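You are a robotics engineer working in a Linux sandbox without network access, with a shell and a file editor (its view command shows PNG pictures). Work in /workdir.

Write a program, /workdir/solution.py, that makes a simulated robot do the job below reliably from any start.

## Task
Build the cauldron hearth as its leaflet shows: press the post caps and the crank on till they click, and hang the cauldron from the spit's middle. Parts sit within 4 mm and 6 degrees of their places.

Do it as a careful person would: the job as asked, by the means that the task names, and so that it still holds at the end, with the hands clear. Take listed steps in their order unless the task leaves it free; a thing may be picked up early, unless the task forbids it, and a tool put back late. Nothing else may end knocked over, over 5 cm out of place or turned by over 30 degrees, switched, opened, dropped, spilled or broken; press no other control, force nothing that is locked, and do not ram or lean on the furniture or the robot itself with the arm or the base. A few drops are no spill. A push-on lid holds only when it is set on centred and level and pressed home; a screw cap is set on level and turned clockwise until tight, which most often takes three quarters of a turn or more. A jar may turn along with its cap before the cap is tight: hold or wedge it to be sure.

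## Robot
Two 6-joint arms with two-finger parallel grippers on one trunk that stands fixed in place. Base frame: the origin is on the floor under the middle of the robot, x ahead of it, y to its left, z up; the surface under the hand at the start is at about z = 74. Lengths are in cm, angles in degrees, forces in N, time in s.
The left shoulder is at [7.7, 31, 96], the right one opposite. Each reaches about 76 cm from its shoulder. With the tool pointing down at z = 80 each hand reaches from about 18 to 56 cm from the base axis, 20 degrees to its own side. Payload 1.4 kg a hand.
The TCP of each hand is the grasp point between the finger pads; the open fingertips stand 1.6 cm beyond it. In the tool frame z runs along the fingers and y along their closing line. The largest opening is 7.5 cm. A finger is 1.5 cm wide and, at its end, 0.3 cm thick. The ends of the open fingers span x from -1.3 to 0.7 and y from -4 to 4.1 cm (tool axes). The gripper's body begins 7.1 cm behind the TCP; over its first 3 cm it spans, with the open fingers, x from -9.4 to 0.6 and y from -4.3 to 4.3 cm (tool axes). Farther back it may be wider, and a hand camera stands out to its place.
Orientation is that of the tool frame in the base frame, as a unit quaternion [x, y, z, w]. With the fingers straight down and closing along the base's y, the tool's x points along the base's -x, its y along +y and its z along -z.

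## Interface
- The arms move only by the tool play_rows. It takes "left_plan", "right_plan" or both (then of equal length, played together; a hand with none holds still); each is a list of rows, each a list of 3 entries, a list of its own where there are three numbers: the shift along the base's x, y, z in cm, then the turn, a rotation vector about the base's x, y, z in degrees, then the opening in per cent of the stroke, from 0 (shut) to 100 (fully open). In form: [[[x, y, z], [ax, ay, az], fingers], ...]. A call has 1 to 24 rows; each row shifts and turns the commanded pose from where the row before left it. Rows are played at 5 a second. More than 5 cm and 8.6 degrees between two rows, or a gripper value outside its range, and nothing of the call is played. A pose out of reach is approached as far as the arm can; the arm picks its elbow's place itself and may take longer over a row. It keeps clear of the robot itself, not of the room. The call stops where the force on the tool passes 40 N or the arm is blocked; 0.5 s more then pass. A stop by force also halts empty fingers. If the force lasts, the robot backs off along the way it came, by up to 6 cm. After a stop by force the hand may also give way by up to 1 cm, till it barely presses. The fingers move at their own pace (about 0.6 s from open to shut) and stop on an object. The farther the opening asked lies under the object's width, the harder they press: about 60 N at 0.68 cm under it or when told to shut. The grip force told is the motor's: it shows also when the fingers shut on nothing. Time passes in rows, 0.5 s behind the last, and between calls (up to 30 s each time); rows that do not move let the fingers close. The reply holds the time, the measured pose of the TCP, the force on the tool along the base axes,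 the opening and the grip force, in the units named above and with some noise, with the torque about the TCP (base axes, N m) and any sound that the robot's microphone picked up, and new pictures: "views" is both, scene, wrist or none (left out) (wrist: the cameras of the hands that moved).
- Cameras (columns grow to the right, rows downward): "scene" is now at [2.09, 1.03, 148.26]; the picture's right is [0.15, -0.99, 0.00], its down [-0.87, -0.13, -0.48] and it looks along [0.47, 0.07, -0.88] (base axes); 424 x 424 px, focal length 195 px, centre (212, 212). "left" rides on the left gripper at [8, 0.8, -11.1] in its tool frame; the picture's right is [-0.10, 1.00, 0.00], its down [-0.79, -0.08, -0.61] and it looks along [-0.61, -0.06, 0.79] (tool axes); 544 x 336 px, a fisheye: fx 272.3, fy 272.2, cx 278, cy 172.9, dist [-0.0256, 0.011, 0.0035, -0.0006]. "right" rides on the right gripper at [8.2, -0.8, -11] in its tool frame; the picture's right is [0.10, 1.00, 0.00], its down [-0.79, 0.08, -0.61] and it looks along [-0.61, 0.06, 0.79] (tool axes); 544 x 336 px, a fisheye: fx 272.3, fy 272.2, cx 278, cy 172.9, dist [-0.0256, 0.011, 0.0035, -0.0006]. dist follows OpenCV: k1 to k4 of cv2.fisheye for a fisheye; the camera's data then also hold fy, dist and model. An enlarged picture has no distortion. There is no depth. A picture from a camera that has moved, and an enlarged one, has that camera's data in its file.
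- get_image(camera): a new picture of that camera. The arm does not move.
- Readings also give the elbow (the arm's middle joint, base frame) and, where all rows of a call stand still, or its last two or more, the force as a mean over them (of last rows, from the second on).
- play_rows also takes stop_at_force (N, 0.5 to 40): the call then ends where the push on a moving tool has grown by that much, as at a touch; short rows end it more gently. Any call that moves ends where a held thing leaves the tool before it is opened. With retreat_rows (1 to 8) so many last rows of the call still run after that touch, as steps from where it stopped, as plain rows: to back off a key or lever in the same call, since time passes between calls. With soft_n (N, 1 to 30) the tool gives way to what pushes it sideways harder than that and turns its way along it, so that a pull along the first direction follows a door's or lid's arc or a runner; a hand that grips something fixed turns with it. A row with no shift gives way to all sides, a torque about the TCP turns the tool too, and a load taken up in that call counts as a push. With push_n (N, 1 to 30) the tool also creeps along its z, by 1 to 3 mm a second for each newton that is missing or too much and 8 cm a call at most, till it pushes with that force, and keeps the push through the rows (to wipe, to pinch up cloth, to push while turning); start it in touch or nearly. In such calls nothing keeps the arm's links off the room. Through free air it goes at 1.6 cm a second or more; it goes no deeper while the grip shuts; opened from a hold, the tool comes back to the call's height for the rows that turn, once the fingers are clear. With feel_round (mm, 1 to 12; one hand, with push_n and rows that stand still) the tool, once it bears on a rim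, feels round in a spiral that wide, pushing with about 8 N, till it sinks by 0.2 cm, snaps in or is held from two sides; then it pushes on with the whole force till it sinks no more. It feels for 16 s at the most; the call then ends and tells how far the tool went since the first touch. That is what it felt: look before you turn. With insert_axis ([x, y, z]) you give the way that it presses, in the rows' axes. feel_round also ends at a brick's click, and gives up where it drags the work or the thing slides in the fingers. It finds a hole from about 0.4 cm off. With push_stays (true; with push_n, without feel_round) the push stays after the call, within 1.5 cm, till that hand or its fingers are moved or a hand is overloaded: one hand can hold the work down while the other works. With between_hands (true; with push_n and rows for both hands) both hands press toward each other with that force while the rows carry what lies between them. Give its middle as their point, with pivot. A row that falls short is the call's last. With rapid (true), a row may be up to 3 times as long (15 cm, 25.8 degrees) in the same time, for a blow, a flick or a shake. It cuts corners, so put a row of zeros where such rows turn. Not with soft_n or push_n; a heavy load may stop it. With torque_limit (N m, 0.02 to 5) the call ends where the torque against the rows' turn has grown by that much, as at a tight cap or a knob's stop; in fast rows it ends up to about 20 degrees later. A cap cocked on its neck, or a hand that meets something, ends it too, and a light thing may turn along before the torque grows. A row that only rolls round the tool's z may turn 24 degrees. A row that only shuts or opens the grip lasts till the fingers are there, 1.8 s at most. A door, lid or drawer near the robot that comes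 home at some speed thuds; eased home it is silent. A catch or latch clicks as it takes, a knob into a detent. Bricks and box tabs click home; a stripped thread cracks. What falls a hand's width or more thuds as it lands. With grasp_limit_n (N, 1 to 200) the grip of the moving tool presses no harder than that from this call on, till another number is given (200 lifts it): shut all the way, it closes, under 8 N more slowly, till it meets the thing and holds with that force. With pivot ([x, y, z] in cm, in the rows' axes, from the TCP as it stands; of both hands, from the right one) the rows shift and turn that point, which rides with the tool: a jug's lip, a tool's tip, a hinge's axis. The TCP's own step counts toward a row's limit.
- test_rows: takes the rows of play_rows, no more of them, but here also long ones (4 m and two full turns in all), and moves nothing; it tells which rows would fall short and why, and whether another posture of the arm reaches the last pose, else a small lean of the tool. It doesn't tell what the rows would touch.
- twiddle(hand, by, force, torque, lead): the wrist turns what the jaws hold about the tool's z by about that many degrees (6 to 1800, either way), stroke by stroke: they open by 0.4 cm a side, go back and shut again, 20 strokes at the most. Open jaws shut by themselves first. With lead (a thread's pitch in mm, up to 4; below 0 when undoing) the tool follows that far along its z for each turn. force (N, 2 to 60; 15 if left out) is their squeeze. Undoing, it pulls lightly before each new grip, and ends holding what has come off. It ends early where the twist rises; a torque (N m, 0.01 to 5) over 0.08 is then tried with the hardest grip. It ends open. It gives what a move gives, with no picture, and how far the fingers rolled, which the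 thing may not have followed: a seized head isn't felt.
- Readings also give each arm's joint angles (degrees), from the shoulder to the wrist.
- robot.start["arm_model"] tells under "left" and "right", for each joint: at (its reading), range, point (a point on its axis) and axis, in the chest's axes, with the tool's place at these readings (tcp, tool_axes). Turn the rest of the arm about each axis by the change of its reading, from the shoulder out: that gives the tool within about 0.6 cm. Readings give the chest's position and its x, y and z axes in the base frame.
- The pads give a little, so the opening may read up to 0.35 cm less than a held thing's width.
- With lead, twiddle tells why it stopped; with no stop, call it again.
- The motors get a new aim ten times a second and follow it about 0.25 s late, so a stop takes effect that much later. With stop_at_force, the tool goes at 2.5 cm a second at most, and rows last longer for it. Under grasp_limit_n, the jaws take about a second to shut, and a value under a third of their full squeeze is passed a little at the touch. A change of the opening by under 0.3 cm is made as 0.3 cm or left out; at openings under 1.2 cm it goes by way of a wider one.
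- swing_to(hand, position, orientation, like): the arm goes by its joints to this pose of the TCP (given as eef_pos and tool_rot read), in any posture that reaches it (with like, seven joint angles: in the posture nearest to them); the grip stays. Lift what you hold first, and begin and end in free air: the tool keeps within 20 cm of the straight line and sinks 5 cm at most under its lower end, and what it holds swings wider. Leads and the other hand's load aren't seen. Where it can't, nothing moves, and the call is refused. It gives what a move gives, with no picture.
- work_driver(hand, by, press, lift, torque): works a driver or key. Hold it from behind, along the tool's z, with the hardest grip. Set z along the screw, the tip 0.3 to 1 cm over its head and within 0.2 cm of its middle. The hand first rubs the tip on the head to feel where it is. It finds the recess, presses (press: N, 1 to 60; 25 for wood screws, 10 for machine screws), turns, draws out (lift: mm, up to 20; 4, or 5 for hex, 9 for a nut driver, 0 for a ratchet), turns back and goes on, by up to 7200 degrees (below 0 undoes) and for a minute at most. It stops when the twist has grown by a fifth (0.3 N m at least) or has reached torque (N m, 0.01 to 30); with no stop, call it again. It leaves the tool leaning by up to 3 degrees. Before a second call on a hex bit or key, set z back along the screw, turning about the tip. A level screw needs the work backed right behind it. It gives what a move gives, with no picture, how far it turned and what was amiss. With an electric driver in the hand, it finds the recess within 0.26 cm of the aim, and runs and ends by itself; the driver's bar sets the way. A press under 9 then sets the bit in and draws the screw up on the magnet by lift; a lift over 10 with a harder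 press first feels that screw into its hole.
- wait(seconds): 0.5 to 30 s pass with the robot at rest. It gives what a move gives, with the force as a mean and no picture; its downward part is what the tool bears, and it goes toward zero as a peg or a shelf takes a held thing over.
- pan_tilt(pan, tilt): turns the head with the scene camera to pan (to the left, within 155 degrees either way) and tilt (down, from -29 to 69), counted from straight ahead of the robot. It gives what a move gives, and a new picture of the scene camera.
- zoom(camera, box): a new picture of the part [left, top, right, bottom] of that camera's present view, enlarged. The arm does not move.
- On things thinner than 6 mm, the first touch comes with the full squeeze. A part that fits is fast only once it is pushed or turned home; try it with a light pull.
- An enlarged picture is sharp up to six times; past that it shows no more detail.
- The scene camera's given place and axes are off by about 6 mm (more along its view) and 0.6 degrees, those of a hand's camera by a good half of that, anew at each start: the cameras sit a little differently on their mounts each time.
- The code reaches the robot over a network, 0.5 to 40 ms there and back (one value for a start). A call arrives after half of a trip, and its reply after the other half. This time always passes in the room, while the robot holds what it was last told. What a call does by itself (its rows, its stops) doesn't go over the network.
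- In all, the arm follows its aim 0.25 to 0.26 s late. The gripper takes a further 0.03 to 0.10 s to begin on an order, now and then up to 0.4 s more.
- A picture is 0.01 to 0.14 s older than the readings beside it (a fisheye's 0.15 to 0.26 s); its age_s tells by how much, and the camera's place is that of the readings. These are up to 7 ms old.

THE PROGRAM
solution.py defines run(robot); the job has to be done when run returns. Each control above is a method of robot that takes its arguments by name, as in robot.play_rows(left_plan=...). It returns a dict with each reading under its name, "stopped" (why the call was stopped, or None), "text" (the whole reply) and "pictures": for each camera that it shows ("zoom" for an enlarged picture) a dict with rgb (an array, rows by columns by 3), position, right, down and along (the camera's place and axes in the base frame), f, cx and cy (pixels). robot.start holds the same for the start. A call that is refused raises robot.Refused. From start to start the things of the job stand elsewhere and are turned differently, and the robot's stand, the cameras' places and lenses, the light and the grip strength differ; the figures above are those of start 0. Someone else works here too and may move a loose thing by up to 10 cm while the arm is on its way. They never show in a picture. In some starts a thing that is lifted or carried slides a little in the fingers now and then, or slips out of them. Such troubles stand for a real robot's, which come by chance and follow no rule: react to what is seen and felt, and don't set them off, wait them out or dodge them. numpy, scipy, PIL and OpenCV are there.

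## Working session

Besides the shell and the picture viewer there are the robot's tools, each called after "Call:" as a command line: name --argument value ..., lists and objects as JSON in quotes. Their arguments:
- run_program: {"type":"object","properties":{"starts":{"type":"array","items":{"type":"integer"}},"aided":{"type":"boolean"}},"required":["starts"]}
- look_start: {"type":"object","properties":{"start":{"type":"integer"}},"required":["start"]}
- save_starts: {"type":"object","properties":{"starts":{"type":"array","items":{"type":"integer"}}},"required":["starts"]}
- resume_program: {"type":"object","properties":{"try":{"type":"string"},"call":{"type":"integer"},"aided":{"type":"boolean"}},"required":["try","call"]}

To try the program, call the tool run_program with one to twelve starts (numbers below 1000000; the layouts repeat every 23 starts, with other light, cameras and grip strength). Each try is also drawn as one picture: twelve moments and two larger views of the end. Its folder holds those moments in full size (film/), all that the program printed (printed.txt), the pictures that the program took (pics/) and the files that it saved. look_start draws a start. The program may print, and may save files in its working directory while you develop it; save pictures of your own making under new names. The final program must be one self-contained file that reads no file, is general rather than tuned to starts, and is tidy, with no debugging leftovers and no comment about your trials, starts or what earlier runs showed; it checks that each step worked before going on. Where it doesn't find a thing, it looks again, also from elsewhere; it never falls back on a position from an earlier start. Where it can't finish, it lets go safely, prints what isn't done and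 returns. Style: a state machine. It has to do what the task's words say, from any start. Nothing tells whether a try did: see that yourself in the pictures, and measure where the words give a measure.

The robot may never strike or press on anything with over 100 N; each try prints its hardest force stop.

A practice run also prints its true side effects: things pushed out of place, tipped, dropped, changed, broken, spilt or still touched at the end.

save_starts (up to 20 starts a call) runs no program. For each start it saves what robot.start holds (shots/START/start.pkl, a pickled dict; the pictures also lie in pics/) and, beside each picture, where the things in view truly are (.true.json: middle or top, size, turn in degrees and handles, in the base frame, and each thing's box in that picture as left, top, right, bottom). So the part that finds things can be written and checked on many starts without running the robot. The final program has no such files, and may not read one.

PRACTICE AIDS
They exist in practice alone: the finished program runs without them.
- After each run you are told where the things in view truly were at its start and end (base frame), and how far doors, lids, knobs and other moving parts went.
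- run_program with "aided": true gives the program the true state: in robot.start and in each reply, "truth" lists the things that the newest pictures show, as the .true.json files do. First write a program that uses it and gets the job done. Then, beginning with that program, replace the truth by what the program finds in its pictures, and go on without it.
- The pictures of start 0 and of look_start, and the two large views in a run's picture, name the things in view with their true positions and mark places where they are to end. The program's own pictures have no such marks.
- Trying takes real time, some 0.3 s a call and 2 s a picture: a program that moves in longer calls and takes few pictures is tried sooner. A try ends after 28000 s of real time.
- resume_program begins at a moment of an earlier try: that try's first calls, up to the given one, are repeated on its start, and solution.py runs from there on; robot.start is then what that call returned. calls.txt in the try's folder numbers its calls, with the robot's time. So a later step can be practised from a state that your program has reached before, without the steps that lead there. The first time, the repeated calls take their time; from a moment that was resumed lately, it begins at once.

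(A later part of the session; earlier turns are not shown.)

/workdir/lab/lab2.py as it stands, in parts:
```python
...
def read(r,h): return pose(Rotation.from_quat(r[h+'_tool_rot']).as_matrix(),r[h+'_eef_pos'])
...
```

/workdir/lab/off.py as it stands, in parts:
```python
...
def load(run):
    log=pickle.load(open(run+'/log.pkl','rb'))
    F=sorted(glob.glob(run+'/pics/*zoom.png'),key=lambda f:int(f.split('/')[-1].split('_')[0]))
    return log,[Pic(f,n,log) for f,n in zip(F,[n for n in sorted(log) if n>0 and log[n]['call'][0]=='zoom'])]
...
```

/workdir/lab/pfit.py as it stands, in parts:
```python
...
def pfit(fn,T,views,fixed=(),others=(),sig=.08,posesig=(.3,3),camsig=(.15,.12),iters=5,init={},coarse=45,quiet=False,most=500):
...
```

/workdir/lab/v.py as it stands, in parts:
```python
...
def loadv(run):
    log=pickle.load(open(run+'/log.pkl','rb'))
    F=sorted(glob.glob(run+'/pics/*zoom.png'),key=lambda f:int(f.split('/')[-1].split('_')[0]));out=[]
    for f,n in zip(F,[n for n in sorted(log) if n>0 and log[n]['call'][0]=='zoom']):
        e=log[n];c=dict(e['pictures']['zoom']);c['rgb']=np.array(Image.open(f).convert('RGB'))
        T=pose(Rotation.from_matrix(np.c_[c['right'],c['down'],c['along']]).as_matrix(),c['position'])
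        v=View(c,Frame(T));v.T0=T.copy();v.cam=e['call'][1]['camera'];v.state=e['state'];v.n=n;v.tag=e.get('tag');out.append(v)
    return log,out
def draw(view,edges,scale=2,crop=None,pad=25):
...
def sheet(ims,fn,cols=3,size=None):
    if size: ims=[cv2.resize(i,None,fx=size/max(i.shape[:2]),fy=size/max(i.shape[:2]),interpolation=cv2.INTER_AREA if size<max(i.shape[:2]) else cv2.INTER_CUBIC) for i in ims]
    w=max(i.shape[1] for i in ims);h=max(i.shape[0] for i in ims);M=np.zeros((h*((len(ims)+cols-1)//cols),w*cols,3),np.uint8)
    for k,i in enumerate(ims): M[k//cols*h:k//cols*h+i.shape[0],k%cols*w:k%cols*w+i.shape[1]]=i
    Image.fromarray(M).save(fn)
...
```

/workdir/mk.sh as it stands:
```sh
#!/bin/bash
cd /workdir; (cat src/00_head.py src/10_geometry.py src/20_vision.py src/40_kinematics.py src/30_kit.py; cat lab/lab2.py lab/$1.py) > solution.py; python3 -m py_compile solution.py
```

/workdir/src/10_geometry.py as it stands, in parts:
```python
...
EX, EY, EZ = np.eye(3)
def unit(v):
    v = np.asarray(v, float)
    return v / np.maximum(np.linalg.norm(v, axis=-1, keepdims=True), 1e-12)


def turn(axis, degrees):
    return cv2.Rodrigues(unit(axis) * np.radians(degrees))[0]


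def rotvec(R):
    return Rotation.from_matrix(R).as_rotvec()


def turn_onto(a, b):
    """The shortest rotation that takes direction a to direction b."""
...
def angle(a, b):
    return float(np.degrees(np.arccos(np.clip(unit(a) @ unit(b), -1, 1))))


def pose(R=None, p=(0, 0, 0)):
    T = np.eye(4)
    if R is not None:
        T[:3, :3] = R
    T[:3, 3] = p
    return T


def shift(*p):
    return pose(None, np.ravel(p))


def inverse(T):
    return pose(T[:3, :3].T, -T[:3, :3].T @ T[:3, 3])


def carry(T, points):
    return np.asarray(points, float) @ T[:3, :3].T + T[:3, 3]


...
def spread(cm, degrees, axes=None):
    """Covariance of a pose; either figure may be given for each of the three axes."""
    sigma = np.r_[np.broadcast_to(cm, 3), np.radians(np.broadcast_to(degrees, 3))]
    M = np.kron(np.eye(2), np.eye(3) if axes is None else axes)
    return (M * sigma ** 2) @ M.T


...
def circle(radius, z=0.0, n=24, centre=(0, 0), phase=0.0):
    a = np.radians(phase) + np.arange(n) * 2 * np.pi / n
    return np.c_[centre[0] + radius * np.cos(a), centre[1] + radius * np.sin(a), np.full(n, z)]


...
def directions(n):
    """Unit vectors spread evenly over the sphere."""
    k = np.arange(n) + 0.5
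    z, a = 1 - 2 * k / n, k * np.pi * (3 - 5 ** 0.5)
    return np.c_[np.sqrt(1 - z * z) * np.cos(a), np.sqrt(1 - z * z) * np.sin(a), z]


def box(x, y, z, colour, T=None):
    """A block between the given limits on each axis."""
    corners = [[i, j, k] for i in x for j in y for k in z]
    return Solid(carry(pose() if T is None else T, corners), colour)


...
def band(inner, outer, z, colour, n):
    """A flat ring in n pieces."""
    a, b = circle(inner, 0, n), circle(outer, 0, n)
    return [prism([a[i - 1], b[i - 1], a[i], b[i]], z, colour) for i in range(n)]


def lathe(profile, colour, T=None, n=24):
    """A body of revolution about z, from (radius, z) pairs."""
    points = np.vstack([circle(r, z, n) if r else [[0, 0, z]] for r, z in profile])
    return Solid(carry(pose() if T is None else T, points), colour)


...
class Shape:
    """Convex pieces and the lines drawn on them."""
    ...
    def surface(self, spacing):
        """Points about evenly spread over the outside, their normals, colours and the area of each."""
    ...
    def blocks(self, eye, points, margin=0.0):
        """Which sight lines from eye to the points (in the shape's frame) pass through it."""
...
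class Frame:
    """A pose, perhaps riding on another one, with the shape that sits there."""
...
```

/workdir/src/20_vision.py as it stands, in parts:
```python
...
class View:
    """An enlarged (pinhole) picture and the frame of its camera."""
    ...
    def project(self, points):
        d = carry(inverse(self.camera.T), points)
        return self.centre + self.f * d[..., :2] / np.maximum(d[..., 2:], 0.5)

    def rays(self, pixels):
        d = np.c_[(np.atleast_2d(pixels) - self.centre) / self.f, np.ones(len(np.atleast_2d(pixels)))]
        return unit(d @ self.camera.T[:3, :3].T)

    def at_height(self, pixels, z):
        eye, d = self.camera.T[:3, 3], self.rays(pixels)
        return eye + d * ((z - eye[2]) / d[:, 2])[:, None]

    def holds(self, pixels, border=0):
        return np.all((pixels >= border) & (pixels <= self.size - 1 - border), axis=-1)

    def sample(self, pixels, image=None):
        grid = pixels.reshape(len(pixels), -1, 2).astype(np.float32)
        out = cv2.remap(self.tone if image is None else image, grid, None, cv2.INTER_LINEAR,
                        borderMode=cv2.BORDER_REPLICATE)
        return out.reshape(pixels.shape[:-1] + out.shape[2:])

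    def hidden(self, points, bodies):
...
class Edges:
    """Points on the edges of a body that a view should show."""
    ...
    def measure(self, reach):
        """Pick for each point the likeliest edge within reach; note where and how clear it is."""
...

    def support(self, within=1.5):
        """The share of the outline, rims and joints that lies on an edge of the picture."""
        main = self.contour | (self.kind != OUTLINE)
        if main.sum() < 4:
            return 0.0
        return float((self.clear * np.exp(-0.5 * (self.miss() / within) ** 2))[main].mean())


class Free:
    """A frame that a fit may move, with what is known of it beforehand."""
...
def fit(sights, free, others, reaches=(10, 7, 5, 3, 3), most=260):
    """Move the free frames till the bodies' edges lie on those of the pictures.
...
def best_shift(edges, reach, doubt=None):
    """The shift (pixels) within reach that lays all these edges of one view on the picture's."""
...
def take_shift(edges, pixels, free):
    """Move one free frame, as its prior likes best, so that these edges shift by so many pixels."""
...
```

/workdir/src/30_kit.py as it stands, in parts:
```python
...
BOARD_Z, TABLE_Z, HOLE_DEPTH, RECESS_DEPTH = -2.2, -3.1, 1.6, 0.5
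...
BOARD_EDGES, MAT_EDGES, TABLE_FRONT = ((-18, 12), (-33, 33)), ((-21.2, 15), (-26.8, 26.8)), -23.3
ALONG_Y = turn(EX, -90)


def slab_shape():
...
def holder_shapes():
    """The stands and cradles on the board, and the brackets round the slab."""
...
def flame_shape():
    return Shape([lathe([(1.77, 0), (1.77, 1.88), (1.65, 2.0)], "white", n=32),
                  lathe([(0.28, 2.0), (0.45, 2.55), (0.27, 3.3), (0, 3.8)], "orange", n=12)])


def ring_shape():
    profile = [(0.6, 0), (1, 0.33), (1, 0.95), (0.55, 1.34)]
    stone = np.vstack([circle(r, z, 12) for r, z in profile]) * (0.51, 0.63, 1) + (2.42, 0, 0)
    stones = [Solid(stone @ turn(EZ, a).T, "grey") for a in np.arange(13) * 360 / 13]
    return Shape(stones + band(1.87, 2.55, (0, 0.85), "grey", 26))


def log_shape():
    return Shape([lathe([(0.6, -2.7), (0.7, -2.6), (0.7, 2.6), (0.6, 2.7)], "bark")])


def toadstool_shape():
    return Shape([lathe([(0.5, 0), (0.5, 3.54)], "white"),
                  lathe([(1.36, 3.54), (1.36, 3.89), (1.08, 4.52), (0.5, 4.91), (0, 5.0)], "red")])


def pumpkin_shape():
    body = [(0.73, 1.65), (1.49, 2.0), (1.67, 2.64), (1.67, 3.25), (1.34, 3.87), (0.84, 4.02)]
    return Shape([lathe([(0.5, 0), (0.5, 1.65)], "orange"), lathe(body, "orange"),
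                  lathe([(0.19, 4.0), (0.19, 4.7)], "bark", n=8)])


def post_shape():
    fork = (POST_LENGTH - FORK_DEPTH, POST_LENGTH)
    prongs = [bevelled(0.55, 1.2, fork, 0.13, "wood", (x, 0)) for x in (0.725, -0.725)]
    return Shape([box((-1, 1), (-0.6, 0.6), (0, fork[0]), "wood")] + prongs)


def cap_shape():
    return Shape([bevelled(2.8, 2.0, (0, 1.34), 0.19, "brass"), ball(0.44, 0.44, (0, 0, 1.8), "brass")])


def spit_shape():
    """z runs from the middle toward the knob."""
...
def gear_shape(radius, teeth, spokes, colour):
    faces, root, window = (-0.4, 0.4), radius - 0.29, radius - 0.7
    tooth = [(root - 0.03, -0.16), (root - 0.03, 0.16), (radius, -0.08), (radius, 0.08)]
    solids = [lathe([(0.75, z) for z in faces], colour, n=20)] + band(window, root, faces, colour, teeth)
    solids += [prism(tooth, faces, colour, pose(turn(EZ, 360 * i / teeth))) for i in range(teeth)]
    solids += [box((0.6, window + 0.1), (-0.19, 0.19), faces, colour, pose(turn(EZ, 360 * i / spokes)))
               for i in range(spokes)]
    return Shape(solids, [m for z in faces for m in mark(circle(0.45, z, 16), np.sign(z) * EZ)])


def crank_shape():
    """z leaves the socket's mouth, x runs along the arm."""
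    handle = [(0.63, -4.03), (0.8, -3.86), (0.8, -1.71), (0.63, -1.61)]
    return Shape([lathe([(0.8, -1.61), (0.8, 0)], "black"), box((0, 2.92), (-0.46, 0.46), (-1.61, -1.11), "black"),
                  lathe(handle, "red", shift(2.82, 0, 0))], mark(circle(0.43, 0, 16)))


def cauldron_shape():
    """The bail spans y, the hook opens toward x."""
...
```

```bash
cd /workdir; python3 - <<'E'
s=open('src/30_kit.py').read()
s=s.replace('''    faces, root, window = (-0.4, 0.4), radius - 0.29, radius - 0.7
    tooth = [(root - 0.03, -0.16), (root - 0.03, 0.16), (radius, -0.08), (radius, 0.08)]
    solids = [lathe([(0.75, z) for z in faces], colour, n=20)]''','''    faces, root, window = (-0.39, 0.39), radius - 0.3, radius - 0.71
    tooth = [(root - 0.03, -0.2), (root - 0.03, 0.2), (radius, -0.07), (radius, 0.07)]
    solids = [lathe([(0.74, z) for z in faces], colour, n=20)]''')
s=s.replace("pose(turn(EZ, 360 * i / teeth)))","pose(turn(EZ, 360 * (i + 0.5) / teeth)))").replace("circle(0.45, z, 16)","circle(0.44, z, 16)")
s=s.replace("(0.51, 0.63, 1) + (2.42, 0, 0)","(0.48, 0.63, 1) + (2.37, 0, 0)").replace("band(1.87, 2.55, (0, 0.85)","band(1.87, 2.5, (0, 0.8)")
open('src/30_kit.py','w').write(s)
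s=open('src/20_vision.py').read()
s=s.replace('''    def support(self, within=1.5):''','''    def support(self):''').replace('''        return float((self.clear * np.exp''','''        distance = np.linalg.norm(self.world.mean(0) - self.view.camera.T[:3, 3])
        within = max(1.3, 0.035 * self.view.f / distance)
        return float((self.clear * np.exp''')
open('src/20_vision.py','w').write(s)
E
cat > lab/tr.py <<'E'
import json
def truth_parts(n):
    """approximate poses (my frames) of upright/fixed things of layout n, from saved truth"""
    T={}
    for f in glob.glob(f'/workdir/shots/{n%23}/pics/*.true.json'):
        for t in json.load(open(f))['things']: T[(t['name'],tuple(t['centre']))]=t
    return list(T.values())
def slab_xy(n):
    t=[t for t in truth_parts(n) if t['name']=='spit crank'][0]['centre'];return np.array([t[0]+1.1,t[1]+21])
E
cat > o15.py <<'E'
from lab.v import *
exec(open('lab/tr.py').read())
SH=dict(flame=flame_shape(),ring=ring_shape(),log=log_shape(),toad=toadstool_shape(),pump=pumpkin_shape(),post=post_shape(),cap=cap_shape(),spit=spit_shape(),big=gear_shape(2.52,28,5,'brass'),little=gear_shape(1.75,20,3,'copper'),crank=crank_shape(),pot=cauldron_shape())
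D={}
def collect(n,V,slab):
    S=slab.T[:3,3];B=[]
    for t in truth_parts(n):
        c=np.array(t['centre'])+[*(S[:2]-slab_xy(n)),0];k={'flame light':'flame','fire ring':'ring','little toadstool':'toad','little pumpkin':'pump','post cap':'cap','hook cauldron':'pot','forked post':'post'}.get(t['name'])
        if k and t['tilt']<3: B.append((k,Frame(pose(turn(EZ,t['yaw']+90),(c[0],c[1],t['foot_top_z'][0])),shape=SH[k])))
    for k,R,p in [('log',turn(EZ,a)@ALONG_Y,(-13.8,y,-1.5)) for a,y in((12,9.5),(0,0),(-12,-9.5))]+[('big',ALONG_Y,(7,-23.9,.3)),('little',ALONG_Y,(7,-18.4,-.45)),('spit',turn(EY,90),(-3,-30,-.6)),('crank',ALONG_Y,(-2.5,-19,-1.4))]: B.append((k,Frame(pose(R,p),slab,SH[k])))
    H=[Frame(pose(),slab,s) for s in holder_shapes()];allb=[b for k,b in B]+H+[slab]
    for v in V:
        g={}
        for name,z,xr,yr in (('slab',0,(-7,7),(-11,11)),('board',-2.2,(-17,11),(-32,32)),('table',-3.1,(-20,14),(34,48)),('mat',-3.05,(13.2,14.6),(-25,25))):
            P=S+np.c_[np.random.uniform(*xr,600),np.random.uniform(*yr,600),np.full(600,z+.05)];P=P[v.holds(v.project(P),5)]
            P=P[~v.hidden(P,allb)] if len(P) else P
            if len(P)>30: g[name]=v.sample(v.project(P))
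        if 'board' not in g or len(g['board'])<60: continue
        off=np.median(g['board'],0)
        for k,x in g.items(): D.setdefault(k,[]).append(x-off)
        for k,b in B+[('h',h) for h in H]:
            if not v.holds(v.project(carry(b.T,b.shape.centre)),20): continue
            if k!='h':
                f=Free(b,spread(.25,2));e=fit([(v,b)],[f],allb,(6,4,3))
                if e[0].support()<.5: continue
            p,nn,c,_=b.shape.surface(.2);P=carry(b.T,p+.05*nn);ok=((nn@b.T[:3,:3].T*unit(v.camera.T[:3,3]-P)).sum(1)>.45)&v.holds(v.project(P),3);ok[ok]=~v.hidden(P[ok],allb)
            for col in set(c[ok]): D.setdefault(k+':'+col,[]).append(v.sample(v.project(P[ok&(c==col)]))-off)
for n in range(23,35):
    log,V=loadv(f'runs/013_start{n}');cam=V[0].camera
    for v in V: v.camera=cam
    slab=Frame(shift(*slab_xy(n),77.1),shape=slab_shape());f=Free(cam,spread(.6,.6))
    v=max(V,key=lambda v:len(Edges(v,slab,[],5000)))
    for r in (30,9): e=[Edges(v,slab,[])];take_shift(e,best_shift(e,r),f)
    E=fit([(v,slab) for v in V],[f],[]);print('%.2f'%max(e.support() for e in E),end=' ');collect(n,V,slab)
print()
for k in sorted(D):
    X=np.vstack(D[k]);m=np.median(X,0);md=np.array([np.median(x,0) for x in D[k] if len(x)>3])
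    print('%-14s'%k,len(D[k]),m,'mad',1.48*np.median(np.abs(X-m),0),'between',md.std(0),'slope',np.polyfit(X[:,0],X[:,1:],1)[0])
pickle.dump(D,open('v/col.pkl','wb'))
E
python3 o15.py
```

```text
0.90 0.90 0.93 0.93 0.94 0.92 0.94 0.93 0.91 0.93 0.90 0.92 
big:brass      8 [-0.42  0.02  0.31] mad [0.3  0.07 0.13] between [0.09 0.01 0.03] slope [-0.28 -0.26]
board          29 [0. 0. 0.] mad [0.07 0.01 0.02] between [0. 0. 0.] slope [0.05 0.14]
cap:brass      12 [-0.34  0.07  0.59] mad [0.24 0.07 0.13] between [0.16 0.04 0.05] slope [-0.26 -0.31]
crank:black    9 [-0.6  -0.28 -0.41] mad [0.25 0.1  0.07] between [0.04 0.01 0.01] slope [-0.12 -0.13]
crank:red      9 [-0.42  0.88 -0.25] mad [0.33 0.27 0.17] between [0.04 0.04 0.01] slope [-0.37 -0.19]
flame:orange   8 [-0.14  0.34  0.4 ] mad [0.17 0.16 0.37] between [0.04 0.09 0.17] slope [-0.65 -1.09]
flame:white    8 [ 0.49 -0.31 -0.34] mad [0.09 0.02 0.02] between [0.04 0.01 0.01] slope [-0.16 -0.14]
h:holder       122 [-0.19 -0.1  -0.1 ] mad [0.39 0.08 0.08] between [0.23 0.04 0.03] slope [-0.13 -0.12]
little:copper  6 [-0.43  0.46  0.13] mad [0.21 0.11 0.08] between [0.06 0.02 0.03] slope [-0.32 -0.21]
log:bark       36 [-0.44 -0.01 -0.18] mad [0.17 0.02 0.05] between [0.02 0.   0.01] slope [-0.01 -0.02]
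mat            20 [-0.06 -0.92 -0.23] mad [0.07 0.03 0.01] between [0.08 0.03 0.01] slope [-0.04 -0.1 ]
post:wood      13 [-0.62  0.25  0.07] mad [0.14 0.04 0.04] between [0.08 0.01 0.02] slope [-0.3  -0.17]
pot:black      12 [-0.68 -0.45 -0.13] mad [0.43 0.35 0.46] between [0.07 0.08 0.1 ] slope [-1.13  1.69]
pot:brew       12 [-0.36 -1.29  1.05] mad [0.1  0.04 0.14] between [0.06 0.02 0.06] slope [-0.56  0.9 ]
pump:bark      11 [-0.27  0.02  0.21] mad [0.13 0.26 0.07] between [0.06 0.06 0.02] slope [-0.1   0.07]
pump:orange    11 [-0.22  0.61  0.54] mad [0.21 0.07 0.29] between [0.03 0.01 0.02] slope [-0.18 -0.75]
ring:grey      4 [-0.38 -0.3  -0.35] mad [0.32 0.05 0.04] between [0.13 0.01 0.01] slope [-0.06 -0.04]
slab           12 [-0.11 -0.33 -0.4 ] mad [0.1  0.01 0.01] between [0.01 0.   0.  ] slope [0.02 0.04]
spit:steel     11 [-0.06 -0.27 -0.33] mad [0.5  0.15 0.16] between [0.05 0.01 0.01] slope [-0.29 -0.32]
table          8 [ 0.24 -0.13 -0.09] mad [0.12 0.02 0.03] between [0.06 0.01 0.01] slope [0.01 0.1 ]
toad:red       5 [-0.38  1.02 -0.23] mad [0.44 0.47 0.14] between [0.04 0.08 0.02] slope [-0.99 -0.22]
toad:white     4 [-0.38 -0.13 -0.23] mad [0.05 0.06 0.04] between [0.05 0.03 0.04] slope [-0.97 -0.14]
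```

```bash
cd /workdir; cat > src/25_colour.py <<'E'
# ---------------------------------------------------------------- finding shapes by their colours

# Tone of each material as against the board's, then its spread in brightness and in tint.
PALETTE = {
    "board": ((0.0, 0.0, 0.0), 0.4, 0.06), "table": ((0.2, -0.13, -0.09), 0.4, 0.055),
    "mat": ((-0.06, -0.92, -0.23), 0.35, 0.1), "holder": ((-0.1, -0.1, -0.1), 0.4, 0.06),
    "slab": ((-0.11, -0.33, -0.4), 0.25, 0.06), "paper": ((0.0, -0.32, -0.37), 0.6, 0.15),
    "white": ((0.3, -0.29, -0.32), 0.35, 0.08), "grey": ((-0.45, -0.3, -0.35), 0.35, 0.08),
    "black": ((-0.95, -0.3, -0.38), 0.35, 0.11), "steel": ((-0.1, -0.27, -0.33), 0.6, 0.11),
    "brass": ((-0.38, 0.05, 0.48), 0.45, 0.18), "copper": ((-0.43, 0.46, 0.13), 0.4, 0.14),
    "red": ((-0.42, 0.95, -0.22), 0.45, 0.26), "orange": ((-0.22, 0.58, 0.5), 0.4, 0.22),
    "bark": ((-0.55, -0.01, -0.18), 0.3, 0.07), "wood": ((-0.62, 0.25, 0.05), 0.35, 0.1),
    "brew": ((-0.36, -1.29, 1.05), 0.4, 0.3)}
GROUNDS = ("board", "table", "mat")
BEARINGS = directions(160)


class Skin:
    """Points on a shape, and the area that each stands for as seen from each bearing."""

    def __init__(self, shape):
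        points, _, _, area = shape.surface(0.3)
        self.points, normals, self.colours, area = shape.surface(np.sqrt(len(points) * area / 260))
        self.palette = sorted(set(self.colours))
        self.shown = np.array([area * np.maximum(normals @ d, 0) * ~shape.blocks(100 * d, self.points + 0.03 * normals)
                               for d in BEARINGS], np.float32)
        self.area = float(np.median(self.shown.sum(1)))


class Colours:
    """For each pixel of a view, how much more it looks like a given material than like its ground."""

    def __init__(self, view, bodies, slab):
        self.view = view
        self.tone = view.tone[::2, ::2] - view.balance
        self.ground = np.max([self.likeness(c) for c in GROUNDS], axis=0) + 0.003
        self.ground = np.maximum(self.ground, self.likeness("slab") * self.cover(slab, slab.shape.solids[:1]))
        self.known = np.zeros_like(self.ground)
        for body in bodies:
            for colour in {s.colour for s in body.shape.solids}:
                cover = self.cover(body, [s for s in body.shape.solids if s.colour == colour])
                if cover.any():
                    self.known = np.maximum(self.known, cv2.dilate(cover, np.ones((5, 5))) * 4 * self.likeness(colour))
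        self.maps = {}

    def likeness(self, colour):
        mean, light, tint = PALETTE[colour]
        z = (self.tone - np.float32(mean)) / np.float32([light, tint, tint])
        return (1 + (z * z).sum(2) / 6) ** -4.5 * np.float32(0.06 / tint)

    def cover(self, body, solids):
        mask = np.zeros(self.tone.shape[:2], np.uint8)
        back = inverse(self.view.camera.T) @ body.T
        for solid in solids:
            d = carry(back, solid.points)
            d = d[d[:, 2] > 1]
            if len(d) > 2:
                pixels = (self.view.centre + self.view.f * d[:, :2] / d[:, 2:]) / 2
                cv2.fillConvexPoly(mask, cv2.convexHull(np.round(pixels).astype(np.int32)), 1)
        return mask

    def odds(self, colour, blur=0):
        if (colour, blur) not in self.maps:
            if blur:
                out = cv2.GaussianBlur(self.odds(colour), (0, 0), blur / 2)
            else:
                own = self.likeness(colour)
                out = (own - self.ground) / (own + self.ground + self.known)
            self.maps[colour, blur] = out
        return self.maps[colour, blur]

    def score(self, skin, R, p, blur=0.0):
        """For each pose, the area (cm2) that looks as it should less the area that doesn't, and all that shows."""
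        C = self.view.camera.T
        to_eye = C[:3, 3] - p
        shown = skin.shown[(np.einsum("nij,ni->nj", R, to_eye) @ BEARINGS.T).argmax(1)]
        d = (skin.points @ (C[:3, :3].T @ R).transpose(0, 2, 1) - (to_eye @ C[:3, :3])[:, None]).astype(np.float32)
        pixels = (np.float32(self.view.centre) + np.float32(self.view.f) * d[..., :2] / np.maximum(d[..., 2:], 1)) / 2
        blur = round(blur * self.view.f / np.linalg.norm(to_eye[0]) / 2) * 2
        total = np.zeros(len(p))
        for colour in skin.palette:
            k = skin.colours == colour
            odds = cv2.remap(self.odds(colour, blur), pixels[:, k], None, cv2.INTER_LINEAR)
            total += (odds * shown[:, k]).sum(1)
        return total, shown.sum(1)

    def spots(self, colour, z, area):
        """Patches of a colour that are about as large as the given area, as points at height z."""
        mask = (self.odds(colour, 3) > 0.25).astype(np.uint8)
        _, _, stats, centres = cv2.connectedComponentsWithStats(cv2.morphologyEx(mask, cv2.MORPH_CLOSE, np.ones((3, 3))))
        if len(centres) < 2:
            return []
        points = self.view.at_height(2 * centres[1:], z)
        size = stats[1:, 4] * (2 * np.linalg.norm(points - self.view.camera.T[:3, 3], axis=1) / self.view.f) ** 2 / area
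        return [(min(s, 1 / s), p) for s, p in zip(size, points) if 0.06 < s < 4]
E
python3 - <<'E'
s=open('/workdir/src/30_kit.py').read()
s+='''

def spins(step, axis=EZ):
    return [turn(axis, a) for a in np.arange(0, 360, step)]


def across(heights, width, step=15, centre=(0, 0)):
    """Pinches across a round piece that stands along z."""
    return [((*centre, z), R[:, 0], width) for z in heights for R in spins(step)[:180 // step]]


class Kind:
    """One sort of part.

    pinches are (point, closing line, width); twins are the turns that leave it looking the same;
    rests are the directions that point up when it lies still."""

    def __init__(self, name, shape, key, pinches, twins, rests):
        self.name, self.shape, self.key = name, shape, key
        self.twins = np.array(twins)
        self.rests = unit(rests)
        self.skin = Skin(shape)
        grips, widths = [], []
        for point, line, width in pinches:
            for y in (unit(line), -unit(line)):
                start = turn_onto(EY, y) if abs(y[2]) > 0.5 else np.c_[np.cross(y, -EZ), y, -EZ]
                grips += [pose(start @ R, point) @ shift(0, 0, -PAD_Z) for R in spins(11.25, EY)]
                widths += [width] * 32
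        self.grips, self.widths = np.array(grips), np.array(widths)

    def apart(self, A, B):
        """How far (cm) two poses differ, once twins are allowed for."""
        marks = self.shape.centre + self.shape.radius / 2 * np.vstack([np.eye(3), -np.eye(3)])
        turned = carry(B, marks @ self.twins.transpose(0, 2, 1))
        return float(np.linalg.norm(turned - carry(A, marks), axis=2).max(1).min())


def make_kinds():
    whirl, half_turns = spins(15), spins(180)
    both_ways = whirl + [turn(EX, 180) @ R for R in whirl]
    sides = [EX, -EX, EY, -EY]

    def gear(name, radius, teeth, spokes, colour):
        pinches = across([0], 2 * radius, 30) + [(R @ EX * (radius - 0.6), EZ, 0.78) for R in spins(60)]
        return Kind(name, gear_shape(radius, teeth, spokes, colour), colour, pinches, both_ways, [EZ, -EZ, EY])

    kinds = [
        Kind("flame", flame_shape(), "white", across([1.1, 1.5], 3.54), whirl, [EZ, EX, (1, 0, -0.97)]),
        Kind("ring", ring_shape(), "grey", across([0.8, 1.1], 5.65), whirl, [EZ, -EZ]),
        Kind("log", log_shape(), "bark", [((0, 0, 0), EZ, 5.4)] + across([0], 1.4, 30), both_ways, [EX, EZ]),
        Kind("toadstool", toadstool_shape(), "red", across([3.72], 2.72) + across([2.6], 1.0, 30), whirl,
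             [EZ, (1, 0, 0.24)]),
        Kind("pumpkin", pumpkin_shape(), "orange", across([2.95], 3.3), whirl, [EZ, (1, 0, 0.5), EX, (1, 0, -1.3)]),
        Kind("post", post_shape(), "wood",
             [((0, 0, z), line, w) for z in np.arange(4, 14.1, 1.25) for line, w in ((EX, 2.0), (EY, 1.2))],
             half_turns, sides + [EZ]),
        Kind("spit", spit_shape(), "steel", across([-3.6, -2.2, 2.2, 3.6], 0.8, 30), whirl, [(1, 0, -0.01)]),
        Kind("cap", cap_shape(), "brass", [((0, 0, 0.7), EX, 2.8), ((0, 0, 0.7), EY, 2.0), ((0, 0, 1.0), EY, 2.0)],
             half_turns, sides + [EZ, (0, 1, -0.68), (0, -1, -0.68), (1, 0, -1.05), (-1, 0, -1.05)]),
        gear("big gear", 2.52, 28, 5, "brass"),
        gear("little gear", 1.75, 20, 3, "copper"),
        Kind("crank", crank_shape(), "red", across([-0.55], 1.6, 30) + across([-2.8], 1.6, 30, (2.82, 0)),
             [np.eye(3)], [EY, -EY, (0.7, 0, 1), (0.4, 0, -1)]),
        Kind("cauldron", cauldron_shape(), "black", across([2.1], 5.62) + across([4.35], 4.96), [np.eye(3)],
             [EZ, (1, 0, -0.3), (-1, 0, -0.3), (0, 1, -0.36), (0, -1, -0.36)])]
    return {kind.name: kind for kind in kinds}
'''
s=s.replace("ALONG_Y = turn(EX, -90)\n","ALONG_Y = turn(EX, -90)\nPAD_Z = 0.9\n")
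open('/workdir/src/30_kit.py','w').write(s)
E
cat > src/35_world.py <<'E'
# ---------------------------------------------------------------- what stands on the table

SLAB_TOP = 77.1
LEAFLET_SIZE, LEAFLET_LEAN = (34.0, 25.0), 15.0


class Part(Frame):
    """A part of the kit; its parent is the slab, or the hand that holds it."""

    def __init__(self, kind, parent, local=None):
        super().__init__(pose() if local is None else local, parent, kind.shape, 0.05)
        self.kind, self.found, self.seat = kind, local is not None, None
        self.doubt = spread(0.3, 3)

    @property
    def middle(self):
        return carry(self.T, self.shape.centre)


class World:
    """The slab, the things fixed around it and the parts."""

    def __init__(self, kinds):
        self.kinds, self.rng = kinds, np.random.default_rng(0)
        self.slab = slab = Frame(shift(45, 0, SLAB_TOP), shape=slab_shape())
        self.holders = [Frame(pose(), slab, shape, 0.1) for shape in holder_shapes()]
        self.board = Frame(pose(), slab, Shape([box(*BOARD_EDGES, (TABLE_Z, BOARD_Z), "board")]))
        width, height = LEAFLET_SIZE
        self.leaflet = Frame(pose(turn(EY, LEAFLET_LEAN), (16, 0, TABLE_Z)), slab,
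                             Shape([box((0, 0.4), (-width / 2, width / 2), (0, height), "paper")]), 0.3)
        self.hands = []
        racked = [("post", np.eye(3), (7.8, 30, BOARD_Z)), ("post", turn(EZ, 90), (7.8, 24.2, BOARD_Z)),
                  ("spit", turn(EY, 90), (-3, -30, -0.6)), ("crank", ALONG_Y, (-2.5, -19, -1.4)),
                  ("big gear", ALONG_Y, (7, -23.9, 0.3)), ("little gear", ALONG_Y, (7, -18.4, -0.45))]
        racked += [("log", turn(EZ, 12 * k) @ ALONG_Y, (-13.8, 9.5 * k, -1.5)) for k in (1, 0, -1)]
        self.parts = [Part(kinds[name], slab, pose(R, p)) for name, R, p in racked]
        self.parts += [Part(kinds[name], slab)
                       for name in ("cauldron", "pumpkin", "toadstool", "cap", "cap", "flame", "ring")]

    def things(self, but=None):
        """All that may hide something or be in the way, the robot aside."""
        return [self.slab, self.leaflet] + self.holders + [p for p in self.parts if p.found and p is not but]

    def bodies(self, but=None):
        return self.things(but) + self.hands

    def level(self, points):
        """Height of the table, the board or the slab under these points."""
        x, y, _ = np.moveaxis(carry(inverse(self.slab.T), points), -1, 0)
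        (near, far), (right, left) = BOARD_EDGES
        z = np.where((x > near) & (x < far) & (y > right) & (y < left), BOARD_Z, TABLE_Z)
        return SLAB_TOP + np.where((np.abs(x) < 7.5) & (np.abs(y) < 12), 0.0, z)

    def on_table(self, points):
        x, y, _ = np.moveaxis(carry(inverse(self.slab.T), points), -1, 0)
        behind = carry(inverse(self.leaflet.T), points)
        screened = (behind[..., 0] > -0.5) & (np.abs(behind[..., 1]) < LEAFLET_SIZE[0] / 2 + 3)
        return (x > TABLE_FRONT - 0.5) & (x < 30) & (np.abs(y) < 60) & ~screened

    def balance(self, view, usual):
        """The tone that the board has in this view, judged from all the bare ground in it."""
        pixels = np.stack(np.meshgrid(*[np.linspace(8, n - 8, 22) for n in view.size]), -1).reshape(-1, 2)
        pixels = pixels[view.rays(pixels)[:, 2] < -0.15]
        tones = []
        for colour, z in (("slab", 0), ("board", BOARD_Z), ("table", TABLE_Z)) if len(pixels) else ():
            points = view.at_height(pixels, SLAB_TOP + z + 0.1)
            x, y, _ = carry(inverse(self.slab.T), points).T
            use = (np.abs(self.level(points) - SLAB_TOP - z) < 0.1) & self.on_table(points)
            use &= (colour != "table") | (np.abs(y) > 33) | (x > 15)
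            use[use] = ~view.hidden(points[use], self.bodies())
            if use.any():
                tones += list(view.sample(pixels[use]) - PALETTE[colour][0])
        tones = np.reshape(tones, (-1, 3))
        if usual is not None:
            tones = tones[np.abs(tones - usual)[:, 1:].max(1) < 0.15]
        if len(tones) < 25:
            return usual
        return np.float32([np.percentile(tones[:, 0], 65), *np.median(tones[:, 1:], axis=0)])

    def colours(self, view, part=None):
        return Colours(view, self.bodies(part)[1:], self.slab)

    def find_slab(self, view):
        """Lay the slab on the dark grey oblong that its edges and joints fit best."""
        steps = np.arange(-80, 81) / 2
        grid = np.stack(np.meshgrid(steps, steps, [0.0], indexing="ij"), -1)[:, :, 0]
        guesses = []
        for yaw in range(-30, 31, 6):
            points = carry(pose(turn(EZ, yaw), (45, 0, SLAB_TOP)), grid)
            warmth = view.sample(view.project(points)).sum(2)
            contrast = cv2.blur(warmth, (61, 43)) - cv2.blur(warmth, (49, 31))
            contrast[np.hypot(grid[..., 0], grid[..., 1]) > 25] = -9
            best = np.unravel_index(contrast.argmax(), contrast.shape)
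            guesses.append((-contrast[best], yaw, points[best]))
        for _, yaw, point in sorted(guesses, key=lambda g: g[0])[:5]:
            self.slab.T = pose(turn(EZ, yaw), point)
            free = [Free(self.slab, spread((2, 2, 0.001), (0.001, 0.001, 5))), Free(view.camera, spread(0.6, 0.2))]
            if fit([(view, self.slab)], free, [], (10, 8, 6, 4, 3, 2), 700)[0].support() > 0.55:
                return True
        return False

    def drop(self, kind, R, p):
        """The same poses, lowered or raised till they rest on the ground."""
        points = kind.skin.points[::2] @ R.transpose(0, 2, 1) + p[:, None]
        return p + np.outer((self.level(points) - points[..., 2]).max(1), EZ)

    def search(self, part, maps, spot, reach=0.8):
        """The few poses of a part about a spot that best agree with the colours in some views."""
        kind, rng = part.kind, self.rng
        centre = kind.shape.centre

        def rate(R, middle, lift, blur):
            p = self.drop(kind, R, middle - R @ centre) + np.outer(lift, EZ)
            unsteady = np.minimum(np.arccos(np.minimum((R[:, 2] @ rests.T).max(1), 1)) / 0.3, 1)
            worth = sum(m.score(kind.skin, R, p, blur)[0] for m in maps) / len(maps) / kind.skin.area
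            return worth - 0.03 * unsteady - 0.15 * lift, p

        rests = np.concatenate([kind.rests @ R.T for R in kind.twins])
        R = [turn(EZ, rng.uniform(0, 360)) @ turn_onto(kind.rests[i % len(kind.rests)], EZ) for i in range(500)]
        R = np.concatenate([R, Rotation.random(400, rng).as_matrix()])
        middle, lift = spot + rng.normal(0, reach / 2, (len(R), 3)), np.zeros(len(R))
        worth, p = rate(R, middle, lift, 0.4)
        for keep, size, blur in ((48, 1.0, 0.3), (32, 0.7, 0.3), (24, 0.5, 0.15), (16, 0.3, 0.1), (12, 0.2, 0.0),
                                 (12, 0.1, 0.0), (12, 0.05, 0.0)):
            best = np.repeat(np.argsort(-worth)[:keep], 30)
            noise = rng.normal(0, size, (len(best), 7)) * (np.arange(len(best)) % 30 > 0)[:, None]
            noise[:, 3:5] *= rng.random((len(best), 1)) < 0.5
            R = Rotation.from_rotvec(noise[:, 3:6] * 0.6 / max(1, kind.shape.radius / 4)).as_matrix() @ R[best]
            middle = middle[best] + noise[:, :3] * 0.7
            lift = np.maximum(lift[best] + 0.6 * noise[:, 6] * (len(maps) > 1), 0)
            worth, p = rate(R, middle, lift, blur)
            best = worth.reshape(-1, 30).argmax(1) + 30 * np.arange(keep)
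            R, middle, lift, worth, p = R[best], middle[best], lift[best], worth[best], p[best]
        poses = []
        for i in np.argsort(-worth):
            T = pose(R[i], p[i])
            if worth[i] > 0.1 and worth[i] > worth.max() - 0.15 and all(kind.apart(T, U) > 0.3 for U in poses):
                poses.append(T)
        return poses[:6]

    def agreement(self, part, maps):
        """The share of a part's visible area whose colour is right, less the share whose colour is wrong."""
        T = part.T
        scores = np.array([m.score(part.kind.skin, T[None, :3, :3], T[None, :3, 3]) for m in maps])
        return float(scores[:, 0].sum() / scores[:, 1].sum())

    def locate(self, part, maps, spot, guesses=(), reach=0.8):
        """Set a part to its likeliest pose about a spot; returns its colour agreement and edge support."""
        views, others, best = [m.view for m in maps], self.bodies(part), (-9, 0.0, 0.0, part.T, part.doubt)
        for T in list(guesses) + self.search(part, maps, spot, reach):
            part.T = T
            free = Free(part, spread((0.3, 0.3, 0.1 * len(maps)), 6))
            edges = fit([(v, part) for v in views], [free], others, (8, 5, 3), 200)
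            agreement, support = self.agreement(part, maps), float(np.mean([e.support() for e in edges]))
            area = sum(m.score(part.kind.skin, part.T[None, :3, :3], part.T[None, :3, 3])[0][0] for m in maps)
            worth = area / len(maps) / part.kind.skin.area + 0.5 * support
            if worth > best[0]:
                best = (worth, agreement, support, part.T, free.covariance + spread(0.1, 2))
        _, agreement, support, part.T, part.doubt = best
        return agreement, support
E
cat > o16.py <<'E'
from lab.v import *
import time
exec(open('lab/tr.py').read())
t=time.time();K=make_kinds();print('kinds',time.time()-t)
NAME={'flame':'flame light','ring':'fire ring','toadstool':'little toadstool','pumpkin':'little pumpkin','cap':'post cap','cauldron':'hook cauldron'}
I=[]
for n in map(int,sys.argv[1:]):
    log,V=loadv(f'runs/013_start{n}');cam=V[0].camera
    M=np.vstack([np.hstack([v.rgb for v in V[3*j:3*j+3]]) for j in range(2)])
    v=View(dict(rgb=M,f=V[0].f,cx=V[0].centre[0]+.5,cy=V[0].centre[1]+.5),cam)
    W=World(K);t=time.time();ok=W.find_slab(v);off=np.r_[slab_xy(n)-W.slab.T[:2,3],0]
    print(n,ok,off,np.degrees(rotvec(W.slab.T[:3,:3]))[2].round(2),'%.1fs'%(time.time()-t))
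    v.balance=W.balance(v,None);TR=truth_parts(n)
    for p in W.parts:
        if p.found: continue
        t=time.time();m=W.colours(v,p);sp=sorted([s for s in m.spots(p.kind.key,76,p.kind.skin.area) if W.on_table(s[1])],key=lambda s:-s[0]);res=[]
        for s,pt in sp[:4]:
            a,e=W.locate(p,[m],pt);res.append((round(a,2),round(e,2)))
            if a>.3 and e>.5: p.found=True;break
        tt=[x for x in TR if x['name']==NAME[p.kind.name]];tr=min(tt,key=lambda x:np.linalg.norm(x['centre']-p.middle-off)) if tt else None
        print('  %-9s'%p.kind.name,len(sp),res,(p.middle+off-tr['centre'],'tilt',round(angle(p.T[:3,2],EZ)),tr['tilt'],'yaw',round((np.degrees(np.arctan2(p.T[1,0],p.T[0,0]))-tr['yaw']-90+180)%360-180) if p.kind.name in('cap','cauldron') else '') if tr and p.found else 'MISSING','%.1fs'%(time.time()-t))
        if p.found: e=Edges(v,p,W.bodies(p),80);e.measure(3);I.append(draw(v,[e],3,True,8))
sheet(I,'v/a.png',12,130)
E
python3 o16.py 23 24 25 2>&1 | sed 's/array//; s/np.float64//g'
```

```text
kinds 1.779043197631836
23 False [2.77 0.49 0.  ] 10.69 0.2s
  cauldron  9 [(0.24, 0.27), (0.27, 0.45), (0.0, 0.0), (0.25, 0.63)] MISSING 1.1s
  pumpkin   5 [(0.88, 0.84)] (([ 1.95, -0.34, -0.39]), 'tilt', 150, 0, 'yaw', '') 0.4s
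  toadstool 4 [(0.3, 0.69), (0.58, 0.85)] (([1.21, 0.25, 0.51]), 'tilt', 79, 91, 'yaw', '') 0.7s
  cap       4 [(0.51, 0.79)] (([ -3.61, -48.81,  -0.03]), 'tilt', 122, 28, 'yaw', 114) 0.5s
  cap       3 [(0.76, 0.9)] (([ 1.65,  1.23, -1.06]), 'tilt', 145, 0, 'yaw', -179) 0.5s
  flame     8 [(0.26, 0.46), (0.73, 0.92)] (([ 2.03,  0.82, -0.71]), 'tilt', 132, 0, 'yaw', '') 0.8s
  ring      8 [(0.79, 0.75)] (([ 1.87,  0.85, -0.04]), 'tilt', 178, 0, 'yaw', '') 0.6s
24 False [2.44 0.76 0.  ] 11.7 0.3s
  cauldron  10 [(0.36, 0.26), (0.0, 0.0), (0.24, 0.39), (0.54, 0.43)] MISSING 1.1s
  pumpkin   7 [(0.9, 0.82)] (([ 2.3 ,  0.14, -0.33]), 'tilt', 136, 0, 'yaw', '') 0.5s
  toadstool 5 [(0.69, 0.72)] (([ 3.54, -1.48, -0.87]), 'tilt', 51, 0, 'yaw', '') 0.5s
  cap       6 [(0.82, 0.88)] (([ 2.29, -0.15,  0.21]), 'tilt', 146, 25, 'yaw', 172) 0.5s
  cap       5 [(0.62, 0.82)] (([ 1.84, -0.72, -0.2 ]), 'tilt', 87, 25, 'yaw', -41) 0.5s
  flame     6 [(0.16, 0.47), (0.43, 0.2), (0.8, 0.39), (0.0, 0.0)] MISSING 1.1s
  ring      8 [(0.77, 0.74)] (([ 2.13, -0.12, -0.04]), 'tilt', 178, 0, 'yaw', '') 0.5s
25 False [2.98 1.01 0.  ] -11.68 0.3s
  cauldron  10 [(0.43, 0.31), (0.0, 0.0), (0.26, 0.64), (0.0, 0.0)] MISSING 1.1s
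  pumpkin   9 [(0.87, 0.81)] (([ 3.07,  0.16, -0.31]), 'tilt', 140, 0, 'yaw', '') 0.5s
  toadstool 5 [(0.61, 0.86)] (([3.01, 0.27, 0.03]), 'tilt', 1, 0, 'yaw', '') 0.5s
  cap       6 [(0.68, 0.76)] (([ 18.08, -52.6 ,  -1.05]), 'tilt', 108, 0, 'yaw', 77) 0.5s
  cap       5 [(0.75, 0.92)] (([2.73, 1.14, 0.08]), 'tilt', 121, 124, 'yaw', 2) 0.6s
  flame     6 [(0.81, 0.92)] (([2.79, 1.03, 0.16]), 'tilt', 3, 0, 'yaw', '') 0.5s
  ring      6 [(0.55, 0.45), (0.54, 0.46), (0.39, 0.75)] (([ 3.56, -1.81,  1.61]), 'tilt', 53, 0, 'yaw', '') 1.1s
```

```bash
cd /workdir; python3 - <<'E'
s=open('/workdir/src/35_world.py').read()
s=s.replace('''            if fit([(view, self.slab)], free, [], (10, 8, 6, 4, 3, 2), 700)[0].support() > 0.55:''','''            for reach in (27, 9):
                edges = [Edges(view, self.slab, [])]
                take_shift(edges, best_shift(edges, reach), free[0])
            if fit([(view, self.slab)], free, [], (10, 8, 6, 4, 3, 2), 700)[0].support() > 0.6:''')
s=s.replace('''            self.slab.T = pose(turn(EZ, yaw), point)
''','''            self.slab.T, view.camera.T = pose(turn(EZ, yaw), point), given
''').replace("        guesses = []\n","        guesses, given = [], view.camera.T\n")
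open('/workdir/src/35_world.py','w').write(s)
E
python3 o16.py 23 24 25 2>&1 | sed 's/array//; s/np.float64//g'
```

```text
kinds 1.8132760524749756
23 True [1.42 0.14 0.  ] -0.14 0.2s
  cauldron  8 [(0.26, 0.49), (0.0, 0.0), (0.16, 0.31), (0.27, 0.63)] MISSING 1.1s
  pumpkin   4 [(0.84, 0.83)] (([ 0.51, -0.09, -0.34]), 'tilt', 143, 0, 'yaw', '') 0.4s
  toadstool 3 [(0.67, 0.85)] (([-0.12, -0.08,  0.03]), 'tilt', 88, 91, 'yaw', '') 0.5s
  cap       3 [(0.82, 0.94)] (([0.06, 0.19, 0.05]), 'tilt', 5, 0, 'yaw', 178) 0.5s
  cap       2 [(0.42, 0.88)] (([-0.82, -0.34,  0.87]), 'tilt', 69, 28, 'yaw', 105) 0.6s
  flame     5 [(0.74, 0.83)] (([-0.27, -0.09,  0.37]), 'tilt', 12, 0, 'yaw', '') 0.5s
  ring      6 [(0.8, 0.79)] (([-0.03, -0.04, -0.04]), 'tilt', 178, 0, 'yaw', '') 0.5s
24 True [0.3 1.  0. ] -0.36 0.1s
  cauldron  11 [(0.0, 0.0), (0.26, 0.47), (0.52, 0.45), (0.22, 0.82)] MISSING 1.1s
  pumpkin   4 [(0.9, 0.82)] (([ 0.3 ,  0.35, -0.31]), 'tilt', 142, 0, 'yaw', '') 0.5s
  toadstool 3 [(0.65, 0.7)] (([ 1.26, -0.93, -0.69]), 'tilt', 44, 0, 'yaw', '') 0.5s
  cap       2 [(0.85, 0.88)] (([0.07, 0.13, 0.25]), 'tilt', 24, 25, 'yaw', -2) 0.5s
  cap       1 [(0.62, 0.81)] (([0.13, 0.21, 0.04]), 'tilt', 33, 25, 'yaw', -6) 0.5s
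  flame     1 [(0.16, 0.45)] MISSING 0.5s
  ring      5 [(0.83, 0.68)] (([ 0.07,  0.04, -0.03]), 'tilt', 180, 0, 'yaw', '') 0.5s
25 True [0.45 0.41 0.  ] -0.08 0.2s
  cauldron  8 [(0.0, 0.0), (0.41, 0.47), (0.24, 0.67), (0.15, 0.28)] MISSING 1.1s
  pumpkin   5 [(0.88, 0.74)] (([ 0.41, -0.38, -0.42]), 'tilt', 149, 0, 'yaw', '') 0.5s
  toadstool 3 [(0.58, 0.72)] (([ 1.13, -0.48, -0.41]), 'tilt', 35, 0, 'yaw', '') 0.6s
  cap       2 [(0.71, 0.9)] (([-0.03,  0.07,  0.1 ]), 'tilt', 120, 124, 'yaw', -176) 0.7s
  cap       1 [(0.7, 0.93)] (([0.08, 0.09, 0.02]), 'tilt', 1, 0, 'yaw', 1) 0.6s
  flame     3 [(0.79, 0.96)] (([-0.02,  0.06,  0.09]), 'tilt', 2, 0, 'yaw', '') 0.6s
  ring      6 [(0.58, 0.45), (0.6, 0.53)] (([-24.53, -35.33,   4.56]), 'tilt', 117, 0, 'yaw', '') 1.0s
```

```bash
cd /workdir; python3 - <<'E'
s=open('/workdir/src/35_world.py').read()
s=s.replace('''    def drop(self, kind, R, p):''','''    def find_leaflet(self, view):
        """Stand the leaflet where pale paper meets the table along its foot and its lower sides."""
        half = LEAFLET_SIZE[0] / 2
        border = [(0, y, 0, 0, -1) for y in np.linspace(1 - half, half - 1, 14)]
        border = np.array(border + [(0, k * half, z, k, 0) for k in (1, -1) for z in np.arange(1, 8)])
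        outward = np.c_[np.zeros(len(border)), border[:, 3:]]
        places = np.stack(np.meshgrid(np.arange(13, 30, 0.5), np.arange(-16, 16, 0.5), [TABLE_Z]), -1).reshape(-1, 3)
        strange = np.minimum(np.linalg.norm((view.tone - view.balance - np.float32(PALETTE["slab"][0]))[..., 1:], axis=2), 0.3)
        best = (-np.inf, None)
        for yaw in range(-24, 25, 2):
            R = turn(EZ, yaw) @ turn(EY, LEAFLET_LEAN)
            outside, inside = [view.sample(view.project(carry(self.slab.T, places[:, None] + (border[:, :3] + k * outward) @ R.T)),
                                           strange).sum(1) for k in (0.5, -0.5)]
            i = (outside - inside).argmax()
            best = max(best, (outside[i] - inside[i], pose(R, places[i])), key=lambda b: b[0])
        self.leaflet.local = best[1]

    def drop(self, kind, R, p):''')
open('/workdir/src/35_world.py','w').write(s)
E
cat >> lab/tr.py <<'E'
def survey(n,K):
    log,V=loadv(f'runs/013_start{n}');cam=V[0].camera
    M=np.vstack([np.hstack([v.rgb for v in V[3*j:3*j+3]]) for j in range(2)])
    v=View(dict(rgb=M,f=V[0].f,cx=V[0].centre[0]+.5,cy=V[0].centre[1]+.5),cam)
    W=World(K);assert W.find_slab(v);v.balance=W.balance(v,None);W.find_leaflet(v)
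    return W,v,np.r_[slab_xy(n)-W.slab.T[:2,3],0]
E
cat > o17.py <<'E'
from lab.pfit import *
exec(open('lab/tr.py').read())
K=make_kinds();I=[]
for n in range(23,35):
    W,v,off=survey(n,K)
    def leaf(w=LEAFLET_SIZE[0],h=LEAFLET_SIZE[1]): return Shape([box((0,.1),(-w/2,w/2),(0,h),'paper')])
    T=W.leaflet.T;p,b,E=pfit(leaf,T,[v],posesig=((1,1,.02),(.3,4,3)),camsig=(.001,.001),sig=2,coarse=9,quiet=True,iters=8)
    print(n,off[:2],W.leaflet.local[:2,3],(inverse(W.slab.T)@b.T)[:2,3],'w %.1f h %.1f'%(p['w'],p['h']),'lean %.1f'%angle(b.T[:3,2],EZ),'%.2f'%E[0].support())
    e=Edges(v,W.leaflet,[]);I.append(draw(v,[e]+E,1,True,20))
sheet(I,'v/a.png',4,330)
E
python3 o17.py
```

```text
23 [1.42 0.14] [16.5  7.5] [16.7   7.48] w 35.1 h 22.8 lean 29.4 0.64
24 [0.3 1. ] [19. 15.] [19.11 14.88] w 35.6 h 22.4 lean 31.9 0.62
25 [0.45 0.41] [19.5  1.5] [19.78  1.22] w 35.3 h 22.5 lean 31.1 0.63
26 [-0.73 -0.05] [18.5  4. ] [18.8   3.69] w 34.9 h 22.6 lean 28.2 0.62
27 [-0.79 -0.11] [14.   0.5] [14.25  0.44] w 35.1 h 22.6 lean 29.8 0.63
28 [ 0.62 -0.01] [19.5  7. ] [19.35  6.66] w 35.1 h 22.9 lean 28.7 0.64
29 [ 0.08 -0.13] [14.5  4. ] [14.58  4.79] w 35.9 h 23.1 lean 27.8 0.62
30 [-1.19 -0.45] [20. 13.] [20.14 13.47] w 33.7 h 22.9 lean 30.8 0.71
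31 [-0.16 -0.59] [21.   2.5] [20.98  2.08] w 35.3 h 22.8 lean 31.3 0.64
32 [-0.25  0.49] [18.  -5.5] [18.18 -5.97] w 34.3 h 24.5 lean 18.8 0.62
33 [-0.03 -0.18] [21.   3.5] [21.07  3.19] w 34.9 h 23.1 lean 28.1 0.64
34 [-0.79 -0.05] [20.  1.] [20.15  0.7 ] w 34.3 h 24.5 lean 18.4 0.64
```

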